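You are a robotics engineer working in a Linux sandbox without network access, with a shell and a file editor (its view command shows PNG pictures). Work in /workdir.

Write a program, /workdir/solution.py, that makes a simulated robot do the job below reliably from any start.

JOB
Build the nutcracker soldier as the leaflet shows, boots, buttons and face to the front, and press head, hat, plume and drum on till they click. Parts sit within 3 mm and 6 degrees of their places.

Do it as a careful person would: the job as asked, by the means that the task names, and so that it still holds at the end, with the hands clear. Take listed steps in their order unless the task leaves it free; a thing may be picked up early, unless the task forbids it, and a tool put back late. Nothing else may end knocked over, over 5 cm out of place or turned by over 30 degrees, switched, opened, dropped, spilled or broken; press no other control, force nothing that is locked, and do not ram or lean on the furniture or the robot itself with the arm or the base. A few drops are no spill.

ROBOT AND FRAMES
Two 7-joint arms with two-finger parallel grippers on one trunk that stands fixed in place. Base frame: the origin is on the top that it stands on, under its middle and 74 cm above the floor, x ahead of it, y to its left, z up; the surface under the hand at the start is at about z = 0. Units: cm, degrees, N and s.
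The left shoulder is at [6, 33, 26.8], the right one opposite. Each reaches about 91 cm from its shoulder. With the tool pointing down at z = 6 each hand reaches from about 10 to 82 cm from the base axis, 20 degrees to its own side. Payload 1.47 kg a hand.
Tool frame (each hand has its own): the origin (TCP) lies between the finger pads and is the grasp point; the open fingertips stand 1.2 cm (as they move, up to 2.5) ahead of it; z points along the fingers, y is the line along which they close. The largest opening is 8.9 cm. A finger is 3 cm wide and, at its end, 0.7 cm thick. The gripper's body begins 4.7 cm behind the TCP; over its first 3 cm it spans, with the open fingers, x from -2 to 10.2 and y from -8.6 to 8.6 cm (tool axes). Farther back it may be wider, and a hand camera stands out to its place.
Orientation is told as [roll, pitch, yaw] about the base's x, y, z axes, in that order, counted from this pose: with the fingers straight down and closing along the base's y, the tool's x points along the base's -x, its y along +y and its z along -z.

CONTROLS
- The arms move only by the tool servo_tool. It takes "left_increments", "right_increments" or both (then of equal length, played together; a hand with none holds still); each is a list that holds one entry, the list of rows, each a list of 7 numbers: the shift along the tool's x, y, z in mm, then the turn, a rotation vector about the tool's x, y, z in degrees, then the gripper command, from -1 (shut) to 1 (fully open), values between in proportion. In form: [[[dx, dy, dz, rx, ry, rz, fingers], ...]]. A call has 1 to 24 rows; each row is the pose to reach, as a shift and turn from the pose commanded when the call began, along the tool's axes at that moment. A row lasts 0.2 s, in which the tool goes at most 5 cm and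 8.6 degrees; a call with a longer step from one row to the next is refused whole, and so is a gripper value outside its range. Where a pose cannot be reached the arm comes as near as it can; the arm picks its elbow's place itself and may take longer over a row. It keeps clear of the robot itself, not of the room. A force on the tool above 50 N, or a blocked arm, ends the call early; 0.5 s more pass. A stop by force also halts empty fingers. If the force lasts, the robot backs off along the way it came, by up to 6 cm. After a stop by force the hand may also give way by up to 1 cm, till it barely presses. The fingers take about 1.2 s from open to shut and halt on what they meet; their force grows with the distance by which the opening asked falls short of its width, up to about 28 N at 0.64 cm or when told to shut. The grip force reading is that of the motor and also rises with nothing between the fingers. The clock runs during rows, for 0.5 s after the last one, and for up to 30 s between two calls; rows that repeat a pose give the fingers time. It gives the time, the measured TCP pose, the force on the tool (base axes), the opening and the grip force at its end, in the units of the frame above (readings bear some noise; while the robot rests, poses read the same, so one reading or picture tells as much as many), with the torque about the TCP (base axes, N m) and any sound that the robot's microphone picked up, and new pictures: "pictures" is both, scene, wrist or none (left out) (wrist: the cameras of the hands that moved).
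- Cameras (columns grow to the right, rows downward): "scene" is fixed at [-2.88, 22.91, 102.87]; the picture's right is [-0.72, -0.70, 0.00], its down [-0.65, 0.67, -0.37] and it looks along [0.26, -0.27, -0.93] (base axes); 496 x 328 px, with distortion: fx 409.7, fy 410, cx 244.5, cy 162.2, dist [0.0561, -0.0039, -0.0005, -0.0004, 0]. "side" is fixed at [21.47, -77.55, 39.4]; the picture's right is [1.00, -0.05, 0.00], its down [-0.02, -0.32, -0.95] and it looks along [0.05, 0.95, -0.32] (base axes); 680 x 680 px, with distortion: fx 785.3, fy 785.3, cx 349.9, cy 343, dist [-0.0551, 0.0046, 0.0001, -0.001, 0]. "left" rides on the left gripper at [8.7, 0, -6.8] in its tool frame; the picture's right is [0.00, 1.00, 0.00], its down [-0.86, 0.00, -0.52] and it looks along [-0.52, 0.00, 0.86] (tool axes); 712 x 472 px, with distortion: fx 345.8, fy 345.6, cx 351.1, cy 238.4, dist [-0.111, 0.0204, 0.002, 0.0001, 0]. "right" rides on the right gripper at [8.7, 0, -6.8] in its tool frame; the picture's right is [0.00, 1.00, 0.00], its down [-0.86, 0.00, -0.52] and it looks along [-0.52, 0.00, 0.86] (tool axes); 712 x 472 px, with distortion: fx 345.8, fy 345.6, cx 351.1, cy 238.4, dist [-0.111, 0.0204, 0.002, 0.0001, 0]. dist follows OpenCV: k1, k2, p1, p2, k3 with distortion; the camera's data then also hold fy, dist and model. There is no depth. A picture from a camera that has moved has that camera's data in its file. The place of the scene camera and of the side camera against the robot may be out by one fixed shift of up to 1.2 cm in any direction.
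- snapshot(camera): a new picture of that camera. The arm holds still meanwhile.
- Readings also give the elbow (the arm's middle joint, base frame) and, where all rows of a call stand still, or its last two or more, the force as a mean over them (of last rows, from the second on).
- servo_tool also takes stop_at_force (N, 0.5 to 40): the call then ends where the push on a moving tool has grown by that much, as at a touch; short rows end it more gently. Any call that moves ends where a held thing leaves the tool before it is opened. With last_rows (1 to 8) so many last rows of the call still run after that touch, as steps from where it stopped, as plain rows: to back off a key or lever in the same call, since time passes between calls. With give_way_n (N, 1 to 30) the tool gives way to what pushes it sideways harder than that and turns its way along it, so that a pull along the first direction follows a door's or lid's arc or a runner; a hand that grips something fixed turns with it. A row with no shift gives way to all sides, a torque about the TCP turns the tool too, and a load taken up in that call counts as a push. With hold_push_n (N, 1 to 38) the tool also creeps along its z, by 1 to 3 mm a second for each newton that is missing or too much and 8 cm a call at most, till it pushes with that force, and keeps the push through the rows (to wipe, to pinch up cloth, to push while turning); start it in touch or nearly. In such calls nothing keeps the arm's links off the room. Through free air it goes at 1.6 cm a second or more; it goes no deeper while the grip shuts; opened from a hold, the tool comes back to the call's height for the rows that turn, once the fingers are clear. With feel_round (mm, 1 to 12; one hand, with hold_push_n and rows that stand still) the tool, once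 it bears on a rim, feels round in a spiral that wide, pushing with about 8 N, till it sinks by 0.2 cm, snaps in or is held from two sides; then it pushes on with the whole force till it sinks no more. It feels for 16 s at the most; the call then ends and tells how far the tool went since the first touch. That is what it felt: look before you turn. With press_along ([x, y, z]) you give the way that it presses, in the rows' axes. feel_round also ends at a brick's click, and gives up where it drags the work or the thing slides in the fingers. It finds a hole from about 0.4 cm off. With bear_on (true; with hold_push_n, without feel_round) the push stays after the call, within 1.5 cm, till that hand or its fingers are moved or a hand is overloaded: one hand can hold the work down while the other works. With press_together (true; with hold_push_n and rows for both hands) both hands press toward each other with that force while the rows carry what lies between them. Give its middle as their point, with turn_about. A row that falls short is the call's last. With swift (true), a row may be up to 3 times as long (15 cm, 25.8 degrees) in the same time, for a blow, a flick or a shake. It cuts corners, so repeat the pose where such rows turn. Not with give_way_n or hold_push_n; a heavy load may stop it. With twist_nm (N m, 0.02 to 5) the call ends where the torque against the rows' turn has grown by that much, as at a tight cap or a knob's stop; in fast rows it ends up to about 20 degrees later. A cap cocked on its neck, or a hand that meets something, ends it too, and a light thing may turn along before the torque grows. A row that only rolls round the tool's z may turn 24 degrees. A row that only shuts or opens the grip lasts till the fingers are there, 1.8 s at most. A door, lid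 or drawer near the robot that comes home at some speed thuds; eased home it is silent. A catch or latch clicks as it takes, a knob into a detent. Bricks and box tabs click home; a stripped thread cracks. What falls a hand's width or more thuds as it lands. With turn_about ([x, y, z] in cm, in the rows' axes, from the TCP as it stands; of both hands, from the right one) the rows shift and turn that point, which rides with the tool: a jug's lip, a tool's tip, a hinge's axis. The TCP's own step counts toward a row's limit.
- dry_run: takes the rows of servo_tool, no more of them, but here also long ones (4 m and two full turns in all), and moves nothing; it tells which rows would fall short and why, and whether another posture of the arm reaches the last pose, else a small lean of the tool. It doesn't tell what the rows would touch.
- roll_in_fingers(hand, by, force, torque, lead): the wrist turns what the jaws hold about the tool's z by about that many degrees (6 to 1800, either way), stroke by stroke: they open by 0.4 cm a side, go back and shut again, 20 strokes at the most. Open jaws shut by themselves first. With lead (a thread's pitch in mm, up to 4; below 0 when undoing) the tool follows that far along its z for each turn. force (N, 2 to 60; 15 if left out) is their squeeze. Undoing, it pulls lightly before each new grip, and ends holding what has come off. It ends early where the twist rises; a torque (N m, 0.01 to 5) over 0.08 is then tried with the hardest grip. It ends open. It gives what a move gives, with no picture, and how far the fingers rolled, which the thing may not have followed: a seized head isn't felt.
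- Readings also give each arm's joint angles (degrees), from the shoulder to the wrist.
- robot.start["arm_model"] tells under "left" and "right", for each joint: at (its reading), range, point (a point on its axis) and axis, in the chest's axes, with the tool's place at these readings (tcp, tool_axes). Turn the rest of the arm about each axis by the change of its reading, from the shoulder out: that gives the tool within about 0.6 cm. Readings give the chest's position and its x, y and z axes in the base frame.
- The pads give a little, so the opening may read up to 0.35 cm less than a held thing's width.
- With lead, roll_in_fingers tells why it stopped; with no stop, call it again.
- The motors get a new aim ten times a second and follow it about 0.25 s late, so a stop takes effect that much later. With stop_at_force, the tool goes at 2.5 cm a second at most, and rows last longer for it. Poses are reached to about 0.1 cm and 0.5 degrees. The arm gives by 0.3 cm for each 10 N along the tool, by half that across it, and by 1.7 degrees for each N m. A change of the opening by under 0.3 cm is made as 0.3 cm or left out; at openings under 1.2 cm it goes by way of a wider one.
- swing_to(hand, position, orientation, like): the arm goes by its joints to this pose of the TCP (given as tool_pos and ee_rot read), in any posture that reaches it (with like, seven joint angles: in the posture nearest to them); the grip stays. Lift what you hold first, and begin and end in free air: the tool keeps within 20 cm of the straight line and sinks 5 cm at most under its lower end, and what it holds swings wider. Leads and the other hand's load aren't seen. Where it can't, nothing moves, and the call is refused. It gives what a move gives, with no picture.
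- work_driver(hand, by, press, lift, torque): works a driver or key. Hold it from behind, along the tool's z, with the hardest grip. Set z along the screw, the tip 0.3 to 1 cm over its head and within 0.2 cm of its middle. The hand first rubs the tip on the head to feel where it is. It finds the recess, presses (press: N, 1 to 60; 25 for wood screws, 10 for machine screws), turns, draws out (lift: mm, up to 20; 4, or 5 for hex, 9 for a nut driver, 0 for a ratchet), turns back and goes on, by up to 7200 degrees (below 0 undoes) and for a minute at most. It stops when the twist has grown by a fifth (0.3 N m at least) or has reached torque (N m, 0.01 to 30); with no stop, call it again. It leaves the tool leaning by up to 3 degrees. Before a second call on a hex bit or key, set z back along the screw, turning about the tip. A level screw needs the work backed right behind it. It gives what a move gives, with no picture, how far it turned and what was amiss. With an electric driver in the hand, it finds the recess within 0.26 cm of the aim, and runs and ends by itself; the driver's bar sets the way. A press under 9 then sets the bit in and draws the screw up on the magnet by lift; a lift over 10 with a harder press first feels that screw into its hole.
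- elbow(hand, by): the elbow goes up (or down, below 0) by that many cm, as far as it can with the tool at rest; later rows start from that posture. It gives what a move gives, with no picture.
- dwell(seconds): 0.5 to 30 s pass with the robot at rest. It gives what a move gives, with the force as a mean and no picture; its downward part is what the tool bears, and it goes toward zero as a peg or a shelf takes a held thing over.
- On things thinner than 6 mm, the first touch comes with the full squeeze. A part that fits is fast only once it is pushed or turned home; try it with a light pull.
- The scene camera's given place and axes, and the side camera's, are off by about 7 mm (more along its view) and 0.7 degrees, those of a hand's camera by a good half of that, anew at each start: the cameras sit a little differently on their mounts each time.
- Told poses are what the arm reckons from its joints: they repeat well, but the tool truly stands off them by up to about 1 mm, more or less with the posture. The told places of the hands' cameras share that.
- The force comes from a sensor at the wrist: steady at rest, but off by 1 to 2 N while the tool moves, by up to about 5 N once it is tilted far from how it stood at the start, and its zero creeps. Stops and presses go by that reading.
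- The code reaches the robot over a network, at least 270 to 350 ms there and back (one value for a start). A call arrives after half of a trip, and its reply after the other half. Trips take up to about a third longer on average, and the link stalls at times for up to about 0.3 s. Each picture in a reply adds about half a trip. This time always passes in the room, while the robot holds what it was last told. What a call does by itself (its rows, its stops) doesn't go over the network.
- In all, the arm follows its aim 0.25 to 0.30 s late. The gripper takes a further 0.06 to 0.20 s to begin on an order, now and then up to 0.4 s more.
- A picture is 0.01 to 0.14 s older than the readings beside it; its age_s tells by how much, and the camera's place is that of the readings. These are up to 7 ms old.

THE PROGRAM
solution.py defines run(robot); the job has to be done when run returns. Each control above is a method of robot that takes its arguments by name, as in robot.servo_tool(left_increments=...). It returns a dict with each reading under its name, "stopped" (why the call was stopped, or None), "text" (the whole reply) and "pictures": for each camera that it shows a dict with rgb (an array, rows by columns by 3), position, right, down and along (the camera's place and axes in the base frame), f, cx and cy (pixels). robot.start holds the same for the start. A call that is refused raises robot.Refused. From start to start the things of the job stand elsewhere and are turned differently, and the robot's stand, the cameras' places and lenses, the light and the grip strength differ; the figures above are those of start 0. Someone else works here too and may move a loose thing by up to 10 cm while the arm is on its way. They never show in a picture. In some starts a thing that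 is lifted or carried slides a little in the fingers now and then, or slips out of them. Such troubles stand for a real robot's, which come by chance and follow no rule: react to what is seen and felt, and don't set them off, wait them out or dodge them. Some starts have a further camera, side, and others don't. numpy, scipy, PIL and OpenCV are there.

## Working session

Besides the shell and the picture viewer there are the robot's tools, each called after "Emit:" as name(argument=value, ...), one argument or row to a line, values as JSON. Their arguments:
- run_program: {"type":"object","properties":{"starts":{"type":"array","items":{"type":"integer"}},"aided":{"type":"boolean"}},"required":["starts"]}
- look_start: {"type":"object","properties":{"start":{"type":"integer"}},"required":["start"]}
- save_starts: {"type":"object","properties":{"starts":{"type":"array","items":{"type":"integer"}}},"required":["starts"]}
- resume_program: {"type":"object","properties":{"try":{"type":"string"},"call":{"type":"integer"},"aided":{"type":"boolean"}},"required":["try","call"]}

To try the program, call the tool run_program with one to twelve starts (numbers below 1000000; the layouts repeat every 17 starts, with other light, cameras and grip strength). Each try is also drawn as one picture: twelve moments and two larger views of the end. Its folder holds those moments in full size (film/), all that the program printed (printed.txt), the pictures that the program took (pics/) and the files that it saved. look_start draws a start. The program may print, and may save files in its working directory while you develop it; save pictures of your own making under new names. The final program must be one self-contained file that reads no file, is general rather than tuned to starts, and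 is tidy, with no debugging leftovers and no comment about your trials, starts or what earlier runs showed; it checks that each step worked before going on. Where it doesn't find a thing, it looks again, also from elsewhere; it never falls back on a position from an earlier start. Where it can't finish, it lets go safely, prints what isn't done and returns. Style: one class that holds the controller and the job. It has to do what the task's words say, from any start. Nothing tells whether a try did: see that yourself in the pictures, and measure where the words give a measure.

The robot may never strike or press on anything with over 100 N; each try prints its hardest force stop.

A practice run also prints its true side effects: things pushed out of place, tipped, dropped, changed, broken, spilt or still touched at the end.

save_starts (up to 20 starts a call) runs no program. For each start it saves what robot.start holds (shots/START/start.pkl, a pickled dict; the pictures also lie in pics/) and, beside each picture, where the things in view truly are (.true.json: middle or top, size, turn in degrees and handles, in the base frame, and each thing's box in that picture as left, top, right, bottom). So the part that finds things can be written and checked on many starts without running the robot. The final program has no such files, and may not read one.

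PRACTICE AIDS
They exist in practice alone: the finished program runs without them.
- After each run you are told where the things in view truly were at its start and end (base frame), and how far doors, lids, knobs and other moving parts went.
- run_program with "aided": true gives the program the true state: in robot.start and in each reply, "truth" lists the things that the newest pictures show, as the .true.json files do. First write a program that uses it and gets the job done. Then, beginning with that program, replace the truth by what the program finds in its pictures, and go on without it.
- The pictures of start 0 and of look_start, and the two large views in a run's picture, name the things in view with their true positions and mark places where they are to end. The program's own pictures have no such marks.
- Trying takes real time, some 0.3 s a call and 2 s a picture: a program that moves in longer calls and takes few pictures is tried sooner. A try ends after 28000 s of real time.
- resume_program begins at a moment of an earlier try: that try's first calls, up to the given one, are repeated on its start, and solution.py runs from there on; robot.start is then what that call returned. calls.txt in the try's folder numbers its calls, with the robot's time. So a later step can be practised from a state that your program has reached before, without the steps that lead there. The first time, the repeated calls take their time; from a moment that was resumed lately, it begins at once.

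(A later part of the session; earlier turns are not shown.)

```bash
cd /workdir/dev; ls; wc -l p*.py; cat mk.sh; cat p0_head.py
```

```text
__pycache__
bak.sh
core.py
dims.py
ed.py
ex.py
lay0.pkl
lay1.pkl
lay10.pkl
lay11.pkl
lay12.pkl
lay13.pkl
lay14.pkl
lay3.pkl
lay5.pkl
lay6.pkl
lay8.pkl
lay9.pkl
mk.sh
mont.py
p0_head.py
p0b_shapes.py
p1_class.py
p2_motion.py
p3_vision.py
p4_job.py
shapes0.py
survey.py
t1.py
t10.py
t11.py
t12.py
t13.py
t14.py
t15.py
t2.py
t3.py
t4.py
t5.py
t6.py
t7.py
t8.py
t9.py
tour.py
tp.py
tq.py
tr.py
truth.py
tv.py
tva.sh
vis0.py
  262 p0_head.py
  409 p0b_shapes.py
   13 p1_class.py
  358 p2_motion.py
  237 p3_vision.py
  179 p4_job.py
 1458 total
cd /workdir/dev; cat p0_head.py p0b_shapes.py p1_class.py p2_motion.py p3_vision.py $(ls p4_job.py 2>/dev/null) > core.py
"""Builds the nutcracker soldier with two arms.

Lengths are in cm and angles in degrees. Poses are 4 x 4 matrices in the base frame. In a
part's own frame z runs up its axis from its lowest point and its front faces -y.
"""
from itertools import product
from types import SimpleNamespace as Record

import cv2
import numpy as np
from scipy import ndimage
from scipy.spatial import ConvexHull
from scipy.spatial.distance import cdist
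from scipy.spatial.transform import Rotation

HANDS = ("left", "right")
OTHER = {"left": "right", "right": "left"}
X, Y, Z = np.eye(3)
TOOL_DOWN = np.diag([-1.0, 1.0, -1.0, 1.0])
FULL_OPENING = 8.9
TRAVEL_FLOOR = 30.0  # a hand and its load swing above this height
HAND_MARGIN = 0.7    # room wanted round the body of a hand
ARM_MARGIN = 1.5     # room wanted round the links of an arm
TABLE_MIDDLE, TABLE_HALF = np.array([27.0, 8.0]), np.array([33.0, 48.0])

# Paints. ROOM is any dull colour, ANY is any colour at all, and the last two are patterns.
TABLE, GREEN, RED, BLUE, BLACK, WHITE, GOLD, WOOD, SKIN, HOLE, ROOM, ANY, BUSY, BRUSHES = range(14)

# A paint's colour as logarithms against the table's: lightness, red/green and blue/green.
# Then its spread in lightness, in depth of colour and in hue.
COLOURS = np.array([[-0.03, 0.002, -0.003, 0.20, 0.04, 0.025], [-0.38, -0.45, -0.30, 0.32, 0.17, 0.05],
                    [-0.60, 0.95, 0.04, 0.34, 0.25, 0.07], [-0.65, -0.21, 0.31, 0.27, 0.16, 0.06],
                    [-0.95, 0.00, 0.035, 0.34, 0.07, 0.05], [0.33, 0.012, -0.03, 0.27, 0.045, 0.03],
                    [-0.40, 0.22, -0.68, 0.38, 0.19, 0.06], [0.10, 0.13, -0.23, 0.32, 0.05, 0.035],
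                    [0.00, 0.19, -0.20, 0.36, 0.07, 0.045], [-1.20, 0.00, -0.01, 0.30, 0.30, 0.30]])


# ---------------------------------------------------------------------------- geometry

def shift(x=0.0, y=0.0, z=0.0):
    pose = np.eye(4)
    pose[:3, 3] = x, y, z
    return pose


def turn(axis, degrees):
    pose = np.eye(4)
    pose[:3, :3] = cv2.Rodrigues(np.asarray(axis, float) * np.radians(degrees))[0]
    return pose


def frame(x_axis, y_axis, z_axis, origin):
    pose = np.eye(4)
    pose[:3] = np.column_stack([x_axis, y_axis, z_axis, origin])
    return pose


def inverse(pose):
    return np.linalg.inv(pose)


def unit(v):
    v = np.asarray(v, float)
    return v / np.maximum(np.linalg.norm(v, axis=-1, keepdims=True), 1e-9)


def transform(pose, points):
    """Points (..., n, 3) taken through poses (..., 4, 4)."""
    points = np.asarray(points, float)
    if points.ndim == 1:
        return pose[..., :3, :3] @ points + pose[..., :3, 3]
    return points @ np.swapaxes(pose[..., :3, :3], -1, -2) + pose[..., None, :3, 3]


def rotation_vector(pose):
    """The turn of poses (..., 4, 4) as rotation vectors in degrees."""
    flat = Rotation.from_matrix(pose[..., :3, :3].reshape(-1, 3, 3)).as_rotvec(degrees=True)
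    return flat.reshape(pose.shape[:-2] + (3,))


def gap(a, b):
    """Distance and angle between poses."""
    step = inverse(a) @ b
    return (np.linalg.norm(step[..., :3, 3], axis=-1),
            np.linalg.norm(rotation_vector(step), axis=-1))


def angle_between(u, v):
    return np.degrees(np.arccos(np.clip(np.sum(unit(u) * unit(v), -1), -1, 1)))


def wrap(degrees):
    return (degrees + 180.0) % 360.0 - 180.0


def densify(path, length, angle):
    """Waypoints (..., k, 4, 4) with poses put in between, at most so far apart."""
    path = np.asarray(path)
    poses = [path[..., 0, :, :]]
    for k in range(path.shape[-3] - 1):
        a, b = path[..., k, :, :], path[..., k + 1, :, :]
        step = inverse(a) @ b
        spin = rotation_vector(step)
        count = int(np.ceil(max(np.linalg.norm(step[..., :3, 3], axis=-1).max() / length,
                                np.linalg.norm(spin, axis=-1).max() / angle, 1e-3)))
        for share in np.arange(1, count + 1) / count:
            part = np.broadcast_to(np.eye(4), step.shape).copy()
            part[..., :3, 3] = share * step[..., :3, 3]
            part[..., :3, :3] = Rotation.from_rotvec(
                share * spin.reshape(-1, 3), degrees=True).as_matrix().reshape(part[..., :3, :3].shape)
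            poses.append(a @ part)
    return np.stack(poses, axis=-3)


# ----------------------------------------------------------------------- convex solids

def solid(points, paint):
    """The convex hull of the points, with its planes, edges and triangles."""
    points = np.asarray(points, float)
    hull = ConvexHull(points)
    planes = hull.equations
    face, corner = np.nonzero(hull.neighbors > np.arange(len(planes))[:, None])
    sides = np.stack([planes[face], planes[hull.neighbors[face, corner]]], 1)
    ends = hull.simplices[face[:, None], (corner[:, None] + [1, 2]) % 3]
    bend = angle_between(sides[:, 0, :3], sides[:, 1, :3])
    centre = (points.min(0) + points.max(0)) / 2
    return Record(pose=np.eye(4), paint=paint, points=points, centre=centre,
                  reach=np.linalg.norm(points - centre, axis=1).max(),
                  planes=np.unique(planes.round(5), axis=0).astype(np.float32),
                  ends=points[ends[bend > 0.5]], sides=sides[bend > 0.5], sharp=bend[bend > 0.5] > 55,
                  triangles=points[hull.simplices], normals=planes[:, :3])


def lathe(profile, paint=ROOM, at=np.eye(4), arc=None, sides=28):
    """A profile of (radius, z) turned about the z axis; an arc is counted from the front."""
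    if arc is None:
        angles = np.arange(sides) * 2 * np.pi / sides
    else:
        angles = np.radians(np.linspace(*arc, 3 + int((arc[1] - arc[0]) / 12)))
    swell = 2 / (1 + np.cos((angles[1] - angles[0]) / 2))
    return solid(transform(at, [(swell * radius * np.sin(angle), -swell * radius * np.cos(angle), z)
                                for radius, z in profile for angle in angles]), paint)


def rod(z0, z1, radius, paint=ROOM, at=np.eye(4), arc=None, sides=28):
    return lathe([(radius, z0), (radius, z1)], paint, at, arc, sides)


def block(xs, ys, zs, paint=ROOM, at=np.eye(4), rounding=0.0):
    spans = np.array([xs, ys, zs], float)
    signs = np.array(list(product((-1, 1), repeat=3)))
    corners = spans.mean(1) + signs * ((spans[:, 1] - spans[:, 0]) / 2 - rounding)
    outward = unit(list(product((0, 1), repeat=3))[1:]) * 1.04 if rounding else np.zeros((1, 3))
    return solid(transform(at, (corners[:, None] + rounding * signs[:, None] * outward).reshape(-1, 3)), paint)


def placed(solids, pose):
    return [Record(**{**vars(one), "pose": pose @ one.pose}) for one in solids]


def distance_to(solids, points, horizon=12.0):
    """Signed distance from points (..., 3) to the nearest solid, cut off at the horizon."""
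    flat = points.reshape(-1, 3)
    nearest = np.full(len(flat), horizon)
    if solids:
        centres = np.array([transform(one.pose, one.centre) for one in solids])
        for one, away in zip(solids, cdist(centres, flat)):
            near = np.flatnonzero(away - one.reach < nearest)
            local = (flat[near] - one.pose[:3, 3]) @ one.pose[:3, :3]
            signed = (one.planes[:, :3] @ local.T + one.planes[:, 3:]).max(0)
            nearest[near] = np.minimum(nearest[near], np.maximum(signed, away[near] - one.reach))
    return nearest.reshape(points.shape[:-1])


def cast(solids, camera, spots):
    """Depth, paint and surface normal (camera axes) of what is seen at the spots (n, 2)."""
    rays = np.column_stack([spots, np.ones(len(spots))]).astype(np.float32)
    lengths = np.linalg.norm(rays, axis=1)
    rise = rays @ camera[2, :3]
    depth = -camera[2, 3] / np.minimum(rise, -1e-3)
    on_table = np.abs(transform(camera, rays * depth[:, None])[:, :2] - TABLE_MIDDLE) < TABLE_HALF
    paint = np.where(on_table.all(1), TABLE, ROOM)
    normal = np.tile(camera[2, :3], (len(rays), 1))
    into_camera = inverse(camera)
    for one in solids:
        pose = into_camera @ one.pose
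        centre = transform(pose, one.centre)
        near = np.flatnonzero(np.maximum(rays @ centre / lengths, 0) ** 2 > centre @ centre - one.reach ** 2)
        if not len(near):
            continue
        facing = (one.planes[:, :3] @ pose[:3, :3].T).astype(np.float32)
        offset = one.planes[:, 3] - facing @ pose[:3, 3].astype(np.float32)
        nearness = (facing / -np.where(np.abs(offset) < 1e-5, 1e-5, offset)[:, None]) @ rays[near].T
        front = offset > 0
        if not front.any() or front.all():
            continue
        enter = nearness[front].min(0)
        hit = (enter > nearness[~front].max(0)) & (enter * depth[near] > 1)
        depth[near[hit]], paint[near[hit]] = 1 / enter[hit], one.paint
        normal[near[hit]] = facing[front][nearness[front][:, hit].argmin(0)]
    return depth, paint, normal


def outline(one, eye, spacing):
    """Points along a solid's sharp edges and its silhouette from the eye, with their directions."""
    facing = one.sides @ np.append(transform(inverse(one.pose), eye), 1) > 0
    ends = one.ends[(facing[:, 0] != facing[:, 1]) | (facing.all(1) & one.sharp)]
    lengths = np.linalg.norm(ends[:, 1] - ends[:, 0], axis=1)
    stations = np.arange(spacing / 2, lengths.sum(), spacing)
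    edge = np.searchsorted(np.cumsum(lengths), stations)
    along = unit(ends[edge, 1] - ends[edge, 0])
    points = ends[edge, 1] - (np.cumsum(lengths)[edge] - stations)[:, None] * along
    return transform(one.pose, points), along @ one.pose[:3, :3].T


# ------------------------------------------------------------------- the robot's shape

CAMERA_MOUNT = shift(8.7, 0, -6.8) @ turn(Y, -31.1) @ turn(Z, 90)

# The camera post between the arms, and the feet of the arms.
STAND = [rod(0, 8.6, 5.4, sides=16), block((-12.6, 7.9), (-2.8, 2.8), (8.4, 11.2)),
         rod(0, 90, 2.1, at=shift(-0.3, 0, 10.5) @ turn(Y, -15.0), sides=12)]
STAND += [one for y in (33, -33) for one in placed(
    [rod(0, 1.2, 6.5, sides=16), rod(0, 24, 5.0, sides=16), block((-10, 0), (-3, 3), (0, 6))], shift(6, y))]
LINK = block((-5, 5), (-5, 5), (-5, 5), rounding=3.5)


def fingertip(opening):
    """How far the fingertips stand ahead of the TCP: the fingers ride on swinging links."""
    return np.sqrt(5.47 ** 2 - (opening / 2 - 0.95) ** 2) - 3.0


def hand_balls(opening):
    """Balls (x, y, z, radius) in the tool frame that cover a hand and the room it needs."""
    tip, half = fingertip(opening), opening / 2
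    knuckle = np.array([half + 1.1, tip - 4.1])
    corner = np.array([np.interp(opening, [0, 4.5, 8.9], [4.4, 6.3, 7.7]),
                       np.interp(opening, [0, 4.5, 8.9], [-4.1, -4.8, -6.5])])
    finger = [(x, half + 0.33, tip - back, 0.36)
              for x in (-1.25, -0.42, 0.42, 1.25) for back in (0.33, 1.0, 1.8, 2.6, 3.4)]
    finger += [(x, half + 0.8, tip - back, 0.65) for x in (-0.35, 0.35) for back in (1.5, 2.3, 3.1)]
    finger += [(x, knuckle[0] - 0.2, knuckle[1] - back, 0.85) for x in (-0.8, 0.8) for back in (0, 1.3)]
    finger += [(0, *(knuckle + share * (corner - knuckle)), 1.2) for share in (0.33, 0.66, 1.0)]
    body = [(x, y, -5.9, 1.3) for x in (-1.0, 0.4, 1.8) for y in (0.7, 2.2, 3.7)]
    body += [(0.3, 2.5, -8.0, 3.0), (0.2, 1.6, -11.0, 3.7), (0, 0.8, -14.0, 4.1),
             (0, 0.9, -17.0, 4.3), (-4.3, 0.7, -9.2, 1.9), (-4.3, 0.7, -10.8, 1.9),
             (9.5, 0, -8.0, 2.3), (7.2, 0, -9.9, 1.0), (5.3, 0, -11.0, 1.0)]
    side = np.vstack([finger, np.array(body) + [0, 0, 0, HAND_MARGIN]])
    return np.vstack([side, (side * [1, -1, 1, 1])[side[:, 1] > 0]])


def hand_solids(opening):
    """What a hand hides from a camera, in the tool frame."""
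    tip, half = fingertip(opening), opening / 2
    solids = [block((-2.3, 3.1), (-5.2, 5.2), (-22, -4.5)), block((3, 11.4), (-2, 2), (-12, -9.5))]
    for side in (-1, 1):
        solids.append(block((-1.7, 1.7), sorted(side * np.array([half - 0.15, half + 0.9])), (tip - 4, tip + 0.2)))
        solids.append(block((-1.1, 1.1), sorted(side * np.array([half, half + 1.5])), (tip - 4, tip - 0.7)))
        solids.append(block((-1.7, 1.7), sorted(side * np.array([half, half + 3.6])), (-6, tip - 3.1)))
    return solids
```

```bash
cd /workdir/dev; cat p0b_shapes.py; cat p1_class.py
```

```text
# --------------------------------------------------------------------------- the things

def rounded(radius, z, bend):
    """The profile of a rounded end at z; the bend is below 0 at a lower end."""
    return [(radius - abs(bend) * (1 - np.cos(angle)), z - bend * (1 - np.sin(angle)))
            for angle in np.radians([0, 30, 60, 90])]


def peg(root, end, radius=0.4, chamfer=0.1, at=np.eye(4)):
    profile = [(radius, root), (radius, end - np.sign(end - root) * chamfer), (radius - chamfer, end)]
    return lathe(profile, SKIN, at, sides=16)


def bore(x, y, z, radius):
    return rod(z - 0.1, z + 0.003, radius, HOLE, shift(x, y), sides=16)


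def dot(radius, degrees, z, size, paint):
    """A round mark on a cylinder, so many degrees from its front."""
    ring = np.arange(12) * np.pi / 6
    angles = np.radians(degrees) + size * np.cos(ring) / radius
    return solid(np.column_stack([radius * np.sin(angles), -radius * np.cos(angles),
                                  z + size * np.sin(ring)]), paint)


def bound(z0, z1, radius, at=np.eye(4)):
    return rod(z0, z1, radius, at=at, sides=16)


DIRECTIONS = unit([step for step in product(range(-3, 4), repeat=3) if max(np.abs(step)) == 3]).astype(np.float32)


def exposed(solids, points):
    """From which of the directions (d, n) no solid hides the points."""
    hidden = np.zeros((len(DIRECTIONS), len(points)), bool)
    for one in solids:
        outside = (points @ one.planes[:, :3].T + one.planes[:, 3]).astype(np.float32)
        for row, rate in zip(hidden, DIRECTIONS @ one.planes[:, :3].T + 1e-5):
            crossing = -outside / rate
            row |= crossing[:, rate < 0].max(1, initial=0) < crossing[:, rate > 0].min(1)
    return ~hidden


def shape(solids, bounds, key, balls=(), grain=0.45, **traits):
    """A kind of thing.

    solids: how it looks. bounds: the room it takes. key: a paint and the height on its axis
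    where that paint stands out. balls: (x, y, z, radius) that cover it while it is carried.
    Its surface is sampled about a grain apart.
    """
    random = np.random.default_rng(0)
    surface = []
    for one in solids:
        areas = np.linalg.norm(np.cross(*(one.triangles[:, 1:] - one.triangles[:, :1]).swapaxes(0, 1)), axis=1) / 2
        face = np.searchsorted(np.cumsum(areas), np.arange(grain ** 2 / 2, areas.sum(), grain ** 2))
        points = np.einsum("ni,nij->nj", random.dirichlet([1, 1, 1], len(face)), one.triangles[face])
        bare = (distance_to(solids, points + 0.03 * one.normals[face]) > 0.028) & (one.paint != ANY)
        surface.append(np.column_stack([points, one.normals[face], np.full(len(face), one.paint)])[bare])
    surface = np.vstack(surface)
    corners = np.vstack([one.points for one in solids])
    traits = {"turns_freely": False, "tilts": None, "width": 0.0, "front": (Z, 180), **traits}
    return Record(solids=solids, bounds=bounds, key=key, balls=np.array(balls), grain=grain,
                  points=surface[:, :3], normals=surface[:, 3:6], paints=surface[:, 6].astype(int),
                  exposed=exposed(solids, surface[:, :3] + 0.08 * surface[:, 3:6]),
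                  corners=corners[ConvexHull(corners).vertices], height=corners[:, 2].max(), **traits)


def column(z0, z1, radius):
    count = 1 + int(np.ceil((z1 - z0) / radius))
    return [(0, 0, z, 1.1 * radius) for z in np.linspace(z0, z1, count)]


def drum_balls(z0, z1, radius):
    return [((radius - 0.7) * np.cos(angle), (radius - 0.7) * np.sin(angle), z, 0.85)
            for angle in np.arange(12) * np.pi / 6 for z in np.linspace(z0 + 0.7, z1 - 0.7, 3)]


PLINTH_TOP, RACK_TOP = 1.8, 2.4
ARM_PEG = shift(z=6.0) @ turn(Y, -90)
BOARD = shift(0, -9.65, 0) @ turn(X, -30)

# tilts: the range in which a thing may lie. width and shaft: the diameter and the stretch of
# the axis where it can be gripped. holds: the heights at which the pads are tried. front: where
# the marks face that show its turn, and up to what angle from there they are easily seen.
SHAPES = {
    "leaflet": shape(
        [block((-21, 21), (0, 0.3), (0.3, 30.5), ANY, BOARD)] + [
            block(across, (-0.02, 0.1), up, paint, BOARD) for across, up, paint in (
                ((12.5, 19.7), (4.1, 9.5), GREEN), ((5, 11), (2.2, 3.6), GREEN), ((-19, -13), (18.6, 20.4), GREEN),
                ((6.5, 9.7), (6.6, 9.1), RED), ((-0.8, 1.2), (21.4, 23.6), RED), ((7.2, 9), (10.7, 12.3), BLACK),
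                ((-17.4, -15.1), (6.2, 8.4), BLACK), ((-14.7, -12.6), (11.8, 14), BLACK))],
        [block((-21.5, 21.5), (-0.3, 3), (0, 31), at=BOARD), block((-21, 21), (0, 12), (0, 16)),
         block((-90, 90), (12, 30), (0, 120))], ([GREEN], 0.0), grain=0.7),
    "tin": shape([rod(0, 11.8, 5.4, BUSY)], [bound(0, 12.3, 6.0)], ([BUSY], 10.0), grain=1.3, turns_freely=True),
    "glass": shape([rod(2, 17, 0.9, BRUSHES), rod(17, 23, 0.9, BUSY)], [bound(0, 25, 7.0)], ([BRUSHES], 10.0),
                   grain=0.6, turns_freely=True),
    "rack": shape(
        [block((-6, 6), (-10, 10), (0, RACK_TOP), WOOD)]
        + [bore(x, y, RACK_TOP, radius) for x in (-3, 3) for y, radius in ((-7, 0.43), (0, 0.9))],
        [block((-6, 6), (-10, 10), (0, RACK_TOP))], ([WOOD], RACK_TOP), grain=0.9),
    "plinth": shape(
        [block((-7, 7), (-5.2, 5.2), (0, PLINTH_TOP), GREEN), block((-6.6, 6.6), (-5.22, -5.1), (0.65, 1.1), GOLD),
         peg(PLINTH_TOP, 3.1, at=shift(4.3, -2.8)), bore(1.25, 0.8, PLINTH_TOP, 0.43),
         bore(-1.25, 0.8, PLINTH_TOP, 0.43), bore(-5.6, -1.2, PLINTH_TOP, 0.33)],
        [block((-7, 7), (-5.2, 5.2), (0, PLINTH_TOP)), bound(PLINTH_TOP, 3.1, 0.4, shift(4.3, -2.8))],
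        ([GREEN], PLINTH_TOP), grain=0.5),
    "leg": shape(
        [peg(1.3, 0), peg(8.3, 9.6), rod(1.3, 1.4, 1.05, WHITE), rod(1.31, 4.5, 1.06, BLACK),
         rod(4.5, 4.8, 1.08, GOLD), rod(4.8, 8.3, 1.05, WHITE),
         block((-0.9, 0.9), (-2.05, -0.2), (1.35, 2.33), BLACK, rounding=0.38)],
        [bound(0, 9.6, 0.4), bound(1.3, 8.3, 1.05), block((-0.9, 0.9), (-2.1, 0), (1.3, 2.4))],
        ([BLACK], 3.0), column(2.2, 7.4, 1.05) + column(0.45, 1.2, 0.4) + column(8.4, 9.15, 0.4)
        + [(x, -1.5, 1.9, 0.6) for x in (-0.4, 0.4)],
        grain=0.3, tilts=(50, 130), width=2.1, shaft=(2.8, 8.3), holds=(7.0, 6.1, 5.2), front=(-Y, 100)),
    "coat": shape(
        [lathe([(2.6, 0)] + rounded(2.6, 6.4, 0.3), RED), rod(0.01, 0.33, 2.63, GOLD), rod(1.2, 2.1, 2.62, BLACK),
         peg(6.4, 7.7), block((-0.57, 0.57), (-2.67, -2.3), (1.1, 2.2), GOLD)]
        + [dot(2.63, side * angle, z, size, paint) for side in (-1, 1) for angle, z, size, paint in
           ((90, 5.1, 0.43, HOLE), (31.5, 5.15, 0.25, GOLD), (27.2, 4.07, 0.25, GOLD), (22.7, 3.0, 0.25, GOLD))]
        + [rod(z - 0.08, z + 0.08, 2.625, GOLD, arc=(-22, 22)) for z in (3.0, 4.07, 5.15)],
        [bound(0, 6.4, 2.6), bound(6.4, 7.7, 0.4)], ([RED], 4.0), drum_balls(0, 6.4, 2.6) + column(6.6, 7.3, 0.4),
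        grain=0.3, tilts=(88, 92), width=5.2, shaft=(2.3, 6.1), holds=(4.6, 3.8), front=(-Y, 55)),
    "arm": shape(
        [lathe(rounded(0.76, 0, -0.43) + [(0.76, 1.4)], WHITE), rod(1.4, 2.1, 0.85, GOLD), rod(2.1, 6.88, 0.82, RED),
         lathe([(0.84, 6.88)] + rounded(0.84, 7.4, 0.22), GOLD), peg(0.6, 2.46, chamfer=0.17, at=ARM_PEG)],
        [bound(0, 7.4, 0.83), bound(0, 2.46, 0.4, ARM_PEG)], ([RED], 4.5),
        column(0.8, 6.6, 0.82) + [(x, 0, 6, 0.45) for x in (-1.3, -2.05)],
        grain=0.25, tilts=(85, 105), width=1.65, shaft=(2.2, 7.2), holds=(5.9, 5.0, 4.1), front=(-X, 100)),
    "head": shape(
        [rod(0, 3.8, 2.1, SKIN), rod(0.32, 3.7, 2.19, WHITE, arc=(70, 290)), peg(3.8, 5.1),
         block((-0.3, 0.3), (-2.64, -1.7), (1.7, 2.8), SKIN, rounding=0.2),
         block((-0.85, 0.85), (-2.44, -1.5), (0, 0.8), WHITE, rounding=0.18),
         rod(0.86, 1.28, 2.12, WHITE, arc=(-19, 19)), rod(1.35, 1.65, 2.12, BLACK, arc=(-22, 22))]
        + [dot(2.12, side * 23.3, 2.72, 0.23, BLUE) for side in (-1, 1)],
        [bound(0, 3.8, 2.15), bound(3.8, 5.1, 0.4), block((-0.3, 0.3), (-2.66, -1.7), (1.7, 2.8)),
         block((-0.85, 0.85), (-2.44, -1.5), (0, 0.8))], ([SKIN, WHITE], 2.0),
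        drum_balls(0, 3.8, 2.2) + column(4.0, 4.7, 0.4) + [(0, -2.2, 2.25, 0.6)],
        grain=0.28, tilts=(86, 94), width=4.3, shaft=(0.3, 3.7), holds=(1.8, 2.3, 2.8), front=(-Y, 70)),
    "hat": shape(
        [lathe([(2.29, 0)] + rounded(2.28, 3.8, 0.18), BLACK), rod(0.01, 0.73, 2.31, GOLD),
         rod(3.1, 3.45, 2.31, GOLD), bore(0, 0, 3.8, 0.38)],
        [bound(0, 3.8, 2.3)], ([BLACK], 2.0), drum_balls(0, 3.8, 2.3),
        tilts=(88, 92), turns_freely=True, width=4.6, shaft=(0.2, 3.6), holds=(1.9, 2.4, 2.9)),
    "drum": shape(
        [rod(0, 2.4, 1.8, BLUE), rod(0.01, 0.35, 1.84, GOLD), rod(2.4, 2.75, 1.84, GOLD),
         rod(2.4, 2.77, 1.77, WHITE)],
        [bound(0, 2.8, 1.82)], ([BLUE, WHITE], 2.2), drum_balls(0, 2.8, 1.82),
        grain=0.4, tilts=(88, 92), turns_freely=True, width=3.65, shaft=(0.1, 2.7), holds=(1.7, 2.1, 2.5)),
    "plume": shape(
        [peg(1.2, 0, 0.3, 0.08), rod(1.2, 1.46, 0.7, GOLD, sides=16),
         lathe([(0.69, 1.46), (0.71, 2.45), (0.56, 3.2), (0.08, 3.86)], WHITE, sides=16)],
        [bound(0, 1.2, 0.3), bound(1.2, 3.86, 0.7)], ([WHITE], 2.5), column(0.35, 1.0, 0.3) + column(1.9, 3.1, 0.7),
        grain=0.2, tilts=(70, 110), turns_freely=True, width=1.4, shaft=(1.2, 2.9), holds=(2.3, 2.7, 3.1)),
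    "staff": shape(
        [rod(0, 13.4, 0.3, GOLD, sides=16), lathe([(0.68, 13.4), (0.7, 14.8), (0.18, 15.6)], GOLD, sides=16)],
        [bound(0, 13.4, 0.3), bound(13.4, 15.6, 0.7)], ([GOLD], 9.0), column(0.35, 13.0, 0.32) + column(14, 14.9, 0.7),
        grain=0.3, tilts=(86, 90), turns_freely=True, width=0.6, shaft=(3.0, 13.0), holds=(6.0, 8.0, 10.0)),
}
MARKS = shape(SHAPES["plinth"].solids[1:], [], None, grain=0.15)

# In the order in which they are looked for, with the regions of those that are only in the way.
THINGS = ("plinth", "rack", "leaflet", "tin", "staff", "plume", "coat", "hat", "drum", "head",
          "one leg", "other leg", "one arm", "other arm", "glass")
REGIONS = {"leaflet": ((42, 74), (-14, 26)), "tin": ((18, 54), (-54, -26)), "glass": ((18, 56), (42, 74))}
RACK_HOLES = {"leg": (-7, RACK_TOP - 1.3), "arm": (0, 0.5), "staff": (7, 0.5), "plume": (7, RACK_TOP - 1.2)}
PARTS_REGION = ((-6, 62), (-42, 58))


def seat_on(base, offset, depth, way=Z, clicks=False):
    """Where a part goes: its pose on a base, how deep its joint is and the way out of it."""
    return Record(base=base, offset=offset, depth=depth, way=way, clicks=clicks)


# The steps of the leaflet.
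STEPS = {
    "leg": [seat_on("plinth", shift(x, 0.8, PLINTH_TOP - 1.3), 1.3) for x in (1.25, -1.25)],
    "coat": [seat_on("plinth", shift(0, 0.8, 8.8), 1.3)],
    "arm": [seat_on("coat", turn(Z, side) @ shift(3.45, 0, -0.9), 1.6, way=X) for side in (0, 180)],
    "head": [seat_on("coat", shift(z=6.4), 1.3, clicks=True)],
    "hat": [seat_on("head", shift(z=3.8), 1.3, clicks=True)],
    "plume": [seat_on("hat", shift(z=2.6), 1.2, clicks=True)],
    "staff": [seat_on("plinth", shift(-5.6, -1.2, 0.5), 1.3)],
    "drum": [seat_on("plinth", shift(4.3, -2.8, PLINTH_TOP), 1.3, clicks=True)],
}


# ------------------------------------------------------------------------------ grasps

GAPE, RELEASE = 1.6, 1.1  # how much wider than a part the fingers open to take it and to let it go
SLANTS = np.arange(-90, 91, 15)
AZIMUTHS = np.arange(0, 360, 15)


def grasp_choices(shape_, pose):
    """Tool poses in a part's frame by slant, azimuth and place on the pads, and their costs.

    The fingers always close across the part's axis. Of a part that lies at this pose, one
    azimuth has them close level.
    """
    tip = fingertip(shape_.width)
    places = np.array([shift(aside, 0, hold) for hold in shape_.holds for aside in np.arange(-1.5, 1.6, 0.3)])
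    planar = places @ spins(Y, SLANTS)[:, None] @ TOOL_DOWN @ shift(z=1.2 - tip)
    x, _, z = np.moveaxis(transform(inverse(planar), np.outer(np.arange(*shape_.shaft, 0.1), Z)), -1, 0)
    inside = np.minimum(np.minimum(1.5 - np.abs(x), tip - z), z - tip + 3.8).clip(0, 0.7)
    contact = inside.sum(-1) / 7
    cost = np.where((contact > 0.5) & (inside.max(-1) > 0.45), 1.3 / (contact + 1e-3), np.inf)
    body = hand_balls(shape_.width)
    body = body[body[:, 2] < -4]
    cost[(distance_to(shape_.bounds, transform(planar, body[:, :3])) < body[:, 3] - 0.4).any(-1)] = np.inf
    level = np.degrees(np.arctan2(pose[2, 1], pose[2, 0])) if abs(pose[2, 2]) < 0.97 else 0.0
    grasps = spins(Z, AZIMUTHS + (level + 7.5) % 15 - 7.5)[:, None] @ planar[:, None]
    cost = np.repeat(cost[:, None] + np.abs(SLANTS + 5)[:, None, None] / 120, len(AZIMUTHS), 1)
    proud = shape_.points[np.hypot(*shape_.points[:, :2].T) > shape_.width / 2 + 0.1]
    x, y, z = np.moveaxis(transform(inverse(grasps), proud), -1, 0)
    cost[((np.abs(x) < 1.8) & (np.abs(y) > shape_.width / 2 + 0.1) & (z < tip + 0.3)).any(-1)] = np.inf
    eye = transform(grasps, CAMERA_MOUNT[:3, 3]) - [0, 0, shape_.holds[0]]
    front, easy = shape_.front
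    cost += np.maximum(angle_between(eye, front) - easy, 0) / 30 + np.maximum(35 - angle_between(eye, Z), 0) / 25
    return grasps, cost


def moved_by(poses, steps):
    """Poses (..., 4, 4) shifted by steps (..., 3) along the base's axes."""
    poses = np.array(poses)
    poses[..., :3, 3] += steps
    return poses


# ---------------------------------------------------------------------------- pictures

# How far (cm and degrees) a camera may be off in one picture, and on its mount.
ARM_SLACK = np.array([0.025] * 3 + [0.035] * 3)
MOUNT_SLACK = np.array([0.35, 0.35, 0.6, 0.35, 0.35, 0.35])
# How far a held part may be off: in a firm grip, and once it has slid in the fingers.
FIRM = np.array([0.04, 0.06, 0.04, 0.6, 0.6, 3.0])
SLIPPED = np.array([0.3, 0.05, 0.5, 0.6, 5.0, 6.0])
EDGE_WEIGHT = 1.0  # per pixel squared; neighbouring edge points share their errors
GRID_STEP = 1 / 190
GRID = np.stack(np.meshgrid(np.arange(-215, 216), np.arange(-135, 136)), -1) * GRID_STEP


def to_pixels(view, spots):
    """Pixels for spots, which are (x / z, y / z) in the camera's axes."""
    k1, k2, p1, p2, k3 = view.distortion
    x, y = spots[..., 0], spots[..., 1]
    r = x * x + y * y
    scale = 1 + r * (k1 + r * (k2 + r * k3))
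    bent = np.stack([x * scale + 2 * p1 * x * y + p2 * (r + 2 * x * x),
                     y * scale + 2 * p2 * x * y + p1 * (r + 2 * y * y)], -1)
    return (bent * view.focal + view.middle).astype(np.float32)


def in_picture(view, spots, border):
    pixels = to_pixels(view, spots)
    return ((pixels > border) & (pixels < np.array(view.rgb.shape[1::-1]) - 1 - border)
            & (np.abs(spots) < 1.25)).all(-1)


def tones(rgb):
    logs = np.log(np.maximum(rgb, 0).astype(np.float32) + 10)
    return np.stack([logs.mean(-1), logs[..., 0] - logs[..., 1], logs[..., 2] - logs[..., 1]], -1)


def paint_costs(tone):
    """How unlikely tones (..., 3) are for each paint up to ANY, along a new first axis."""
    costs = []
    for light, red, blue, *spreads in COLOURS.tolist():
        along = unit([red, blue]).tolist()
        d_red, d_blue = tone[..., 1] - red, tone[..., 2] - blue
        offsets = tone[..., 0] - light, d_red * along[0] + d_blue * along[1], d_blue * along[0] - d_red * along[1]
        square = sum((offset / spread) ** 2 for offset, spread in zip(offsets, spreads))
        costs.append(np.minimum(3.5 * np.log1p(square / 4) + float(np.log(np.prod(spreads))), 0))
    costs.append(np.minimum.reduce([costs[paint] for paint in (TABLE, BLACK, WHITE, WOOD, SKIN)]))
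    costs.append(np.minimum.reduce(costs))
    return np.array(costs, np.float32)


def rate_colours(view):
    """Fills in the cost of each paint over the grid, against the table as this picture shows it."""
    pixels = to_pixels(view, GRID)
    tone = tones(cv2.remap(cv2.GaussianBlur(view.rgb, (0, 0), 0.7), pixels, None, cv2.INTER_LINEAR))
    bare = (view.behind == TABLE) & (view.depth > 0)
    bare = bare if bare.sum() > 2000 else view.depth > 20
    hue = np.median(tone[bare], axis=0)[1:]
    bare &= np.abs(tone[..., 1:] - hue).sum(-1) < 0.15
    usual = np.median(tone[bare], axis=0)
    local, offset = np.zeros_like(tone[::4, ::4]), (tone - usual)[::4, ::4]
    for tolerance in (0.6, 0.3, 0.2):
        weight = bare[::4, ::4, None] * np.exp(-((offset - local)[..., :1] / tolerance) ** 2)
        local = (ndimage.gaussian_filter(weight * offset, (6, 6, 0))
                 / (ndimage.gaussian_filter(weight, (6, 6, 0)) + 0.03))
    view.table = usual + cv2.resize(local, tone.shape[1::-1])
    costs = paint_costs(tone - view.table)
    slope = ndimage.gaussian_filter(ndimage.gaussian_gradient_magnitude(tone[..., 0], 1.0), 1.5)
    reddening = ndimage.white_tophat(ndimage.gaussian_filter(tone[..., 1], 1.0), 15)
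    patterns = np.clip([np.log(slope / 0.022 + 1e-3), (reddening - 0.05) / 0.06], -1.0, 2.0)
    view.costs = np.concatenate([costs, np.take_along_axis(costs, view.behind[None], 0) - patterns]).astype(np.float16)


def grid_cells(camera, points):
    """The grid cell in which each point appears (0 if in none), and its depth."""
    seen = transform(inverse(camera).astype(np.float32), points)
    depth = np.maximum(seen[..., 2], 1)
    rows, columns = GRID.shape[:2]
    column_ = (seen[..., 0] / (depth * GRID_STEP) + columns / 2).astype(int)
    row = (seen[..., 1] / (depth * GRID_STEP) + rows / 2).astype(int)
    inside = (column_ > 0) & (column_ < columns) & (row > 0) & (row < rows) & (depth > 3)
    return np.where(inside, row * columns + column_, 0), depth


def gain_at(view, paints, cells, depth):
    """How much better the paints explain these cells than what is known to be there."""
    costs = view.costs.reshape(len(view.costs), -1)
    gain = costs[view.behind.ravel()[cells], cells].astype(np.float32) - costs[paints, cells]
    free = view.depth.ravel()[cells] > depth - 0.4
    return np.clip(gain, -3, 3) * free, free


def model_edges(solids, scene, view, camera):
    """The edges that these solids should show in the view, with the paints on either side."""
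    pixel = 1 / view.focal[0]
    eye = camera[:3, 3]
    spacing = 4 * pixel * np.linalg.norm(transform(solids[0].pose, solids[0].centre) - eye)
    points, along = map(np.vstack, zip(*[outline(one, eye, spacing) for one in solids]))
    seen = transform(inverse(camera), points)
    spots = seen[:, :2] / np.maximum(seen[:, 2:], 0.1)
    keep = (seen[:, 2] > 3) & in_picture(view, spots, 6)
    points, seen, spots, along = points[keep], seen[keep], spots[keep], along[keep] @ camera[:3, :3]
    across = unit(along[:, :2] - spots * along[:, 2:])[:, ::-1] * [1, -1]
    probes = spots + pixel * np.array([-1.8, -0.4, 0, 0.4, 1.8])[:, None, None] * across
    depth, paint, normal = (found.reshape(5, len(spots), *found.shape[1:])
                            for found in cast(scene, camera, probes.reshape(-1, 2)))
    contrast = ((paint[1] != paint[3]) | (angle_between(normal[1], normal[3]) > 60)
                | (np.abs(depth[1] - depth[3]) > 1))
    keep = (depth[2] > seen[:, 2] - 0.12) & (paint[0] == paint[1]) & (paint[3] == paint[4]) & contrast
    return Record(points=points[keep], spots=spots[keep], across=across[keep], paints=paint[::4, keep])


def match_edges(view, edges, reach):
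    """Finds each edge in the picture within so many pixels: sets its 'found' and its 'weight'."""
    pixel, count = 1 / view.focal[0], len(edges.spots)
    offsets = np.arange(-reach - 3, reach + 3.1, 0.5)
    probes = edges.spots[:, None] + pixel * offsets[:, None] * edges.across[:, None]
    aside = 1.2 * pixel * edges.across[:, None, ::-1] * [-1, 1]
    profile = np.mean([cv2.remap(view.rgb, to_pixels(view, probes + side * aside), None, cv2.INTER_CUBIC,
                                 borderMode=cv2.BORDER_REPLICATE) for side in (-1, 0, 1)], axis=0)
    slope = 2 * np.linalg.norm(ndimage.gaussian_filter1d(profile, 1.6, axis=1, order=1), axis=2)
    strength = slope / (profile.mean(2) + 30)
    table = cv2.remap(view.table, ((edges.spots[:, None] - GRID[0, 0]) / GRID_STEP).astype(np.float32), None,
                      cv2.INTER_NEAREST, borderMode=cv2.BORDER_REPLICATE)
    costs, each = paint_costs(tones(profile) - table), np.arange(count)
    doubt = 0
    for paints, step in zip(np.minimum(edges.paints, ANY), (4, -4)):
        excess = np.roll(costs[paints, each] - costs[ANY], step, axis=1)
        doubt += np.minimum(excess, np.where(np.isin(paints, (TABLE, ROOM)), 2.0, 4.0)[:, None])
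    peaks = (slope >= np.roll(slope, 1, 1)) & (slope > np.roll(slope, -1, 1)) & (np.abs(offsets) <= reach)
    merit = peaks * np.minimum(strength, 0.1) * np.exp(-(offsets / reach) ** 2 - 0.4 * doubt)
    best = merit.argmax(1).clip(1, len(offsets) - 2)
    before, here, after = (slope[each, best + step] for step in (-1, 0, 1))
    offset = offsets[best] + 0.25 * (before - after) / np.minimum(before - 2 * here + after, -1e-6)
    edges.found = edges.spots + pixel * offset.clip(-reach, reach)[:, None] * edges.across
    edges.weight = (np.clip((strength[each, best] - 0.015) / 0.04, 0, 1) * (merit[each, best] > 0)
                    / (1 + (doubt[each, best] / 4) ** 2))


def edge_rates(view, edges, pose):
    """Sets the edges' misses in pixels; gives their rates for the thing, the view and the mount."""
    seen = transform(pose, edges.points)
    spots = seen[:, :2] / seen[:, 2:]
    edges.miss = view.focal[0] * np.sum((edges.found - spots) * edges.across, 1)
    rate = view.focal[0] * np.column_stack([edges.across, -np.sum(edges.across * spots, 1)]) / seen[:, 2:]
    own = rate @ pose[:3, :3]
    camera = -np.hstack([rate, np.radians(np.cross(seen, rate))])
    return np.hstack([own, np.radians(np.cross(edges.points, own)), camera, camera])


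def twist(six):
    """A pose from a shift and a rotation vector."""
    return shift(*six[:3]) @ turn(six[3:], 1.0)


def untwist(pose):
    return np.concatenate([pose[:3, 3], rotation_vector(pose)])


def spins(axis, degrees):
    poses = np.tile(np.eye(4), (len(degrees), 1, 1))
    poses[:, :3, :3] = Rotation.from_rotvec(np.outer(degrees, axis), degrees=True).as_matrix()
    return poses


def distinct(shape_, poses, merit, count):
    """The indices of the best poses that differ clearly from each other."""
    marks = transform(poses, [(0, 0, 0), (0, 0, shape_.height), (0, 0 if shape_.turns_freely else -2, 0)])
    chosen, merit = [], np.array(merit, float)
    while len(chosen) < count and np.isfinite(merit).any():
        chosen.append(merit.argmax())
        merit[np.linalg.norm(marks - marks[chosen[-1]], axis=2).max(1) < 1.2] = -np.inf
    return np.array(chosen)


def resting(shape_, rests):
    """Poses on the table for rests (n, 5): x and y of the key, heading, tilt and spin."""
    poses = spins(Z, rests[:, 2]) @ spins(X, rests[:, 3]) @ spins(Z, rests[:, 4])
    poses[:, :2, 3] = rests[:, :2] - shape_.key[1] * poses[:, :2, 2]
    poses[:, 2, 3] = -(poses[:, 2, :3] @ shape_.corners.T).min(1)
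    return poses


class Builder:
    """The controller of both arms, and the job."""

    def __init__(self, robot):
        self.robot = robot
        self.state = robot.start
        self.arms = {hand: self.read_arm(hand) for hand in HANDS}
        self.asked = {hand: FULL_OPENING for hand in HANDS}
        self.mount = {hand: CAMERA_MOUNT for hand in HANDS}
        self.random = np.random.default_rng(0)
        self.things = {name: Record(name=name, kind=name.split()[-1], shape=SHAPES[name.split()[-1]], pose=None,
                                    views=[], lost=False, hand=None, grip=None, seat=None) for name in THINGS}
```

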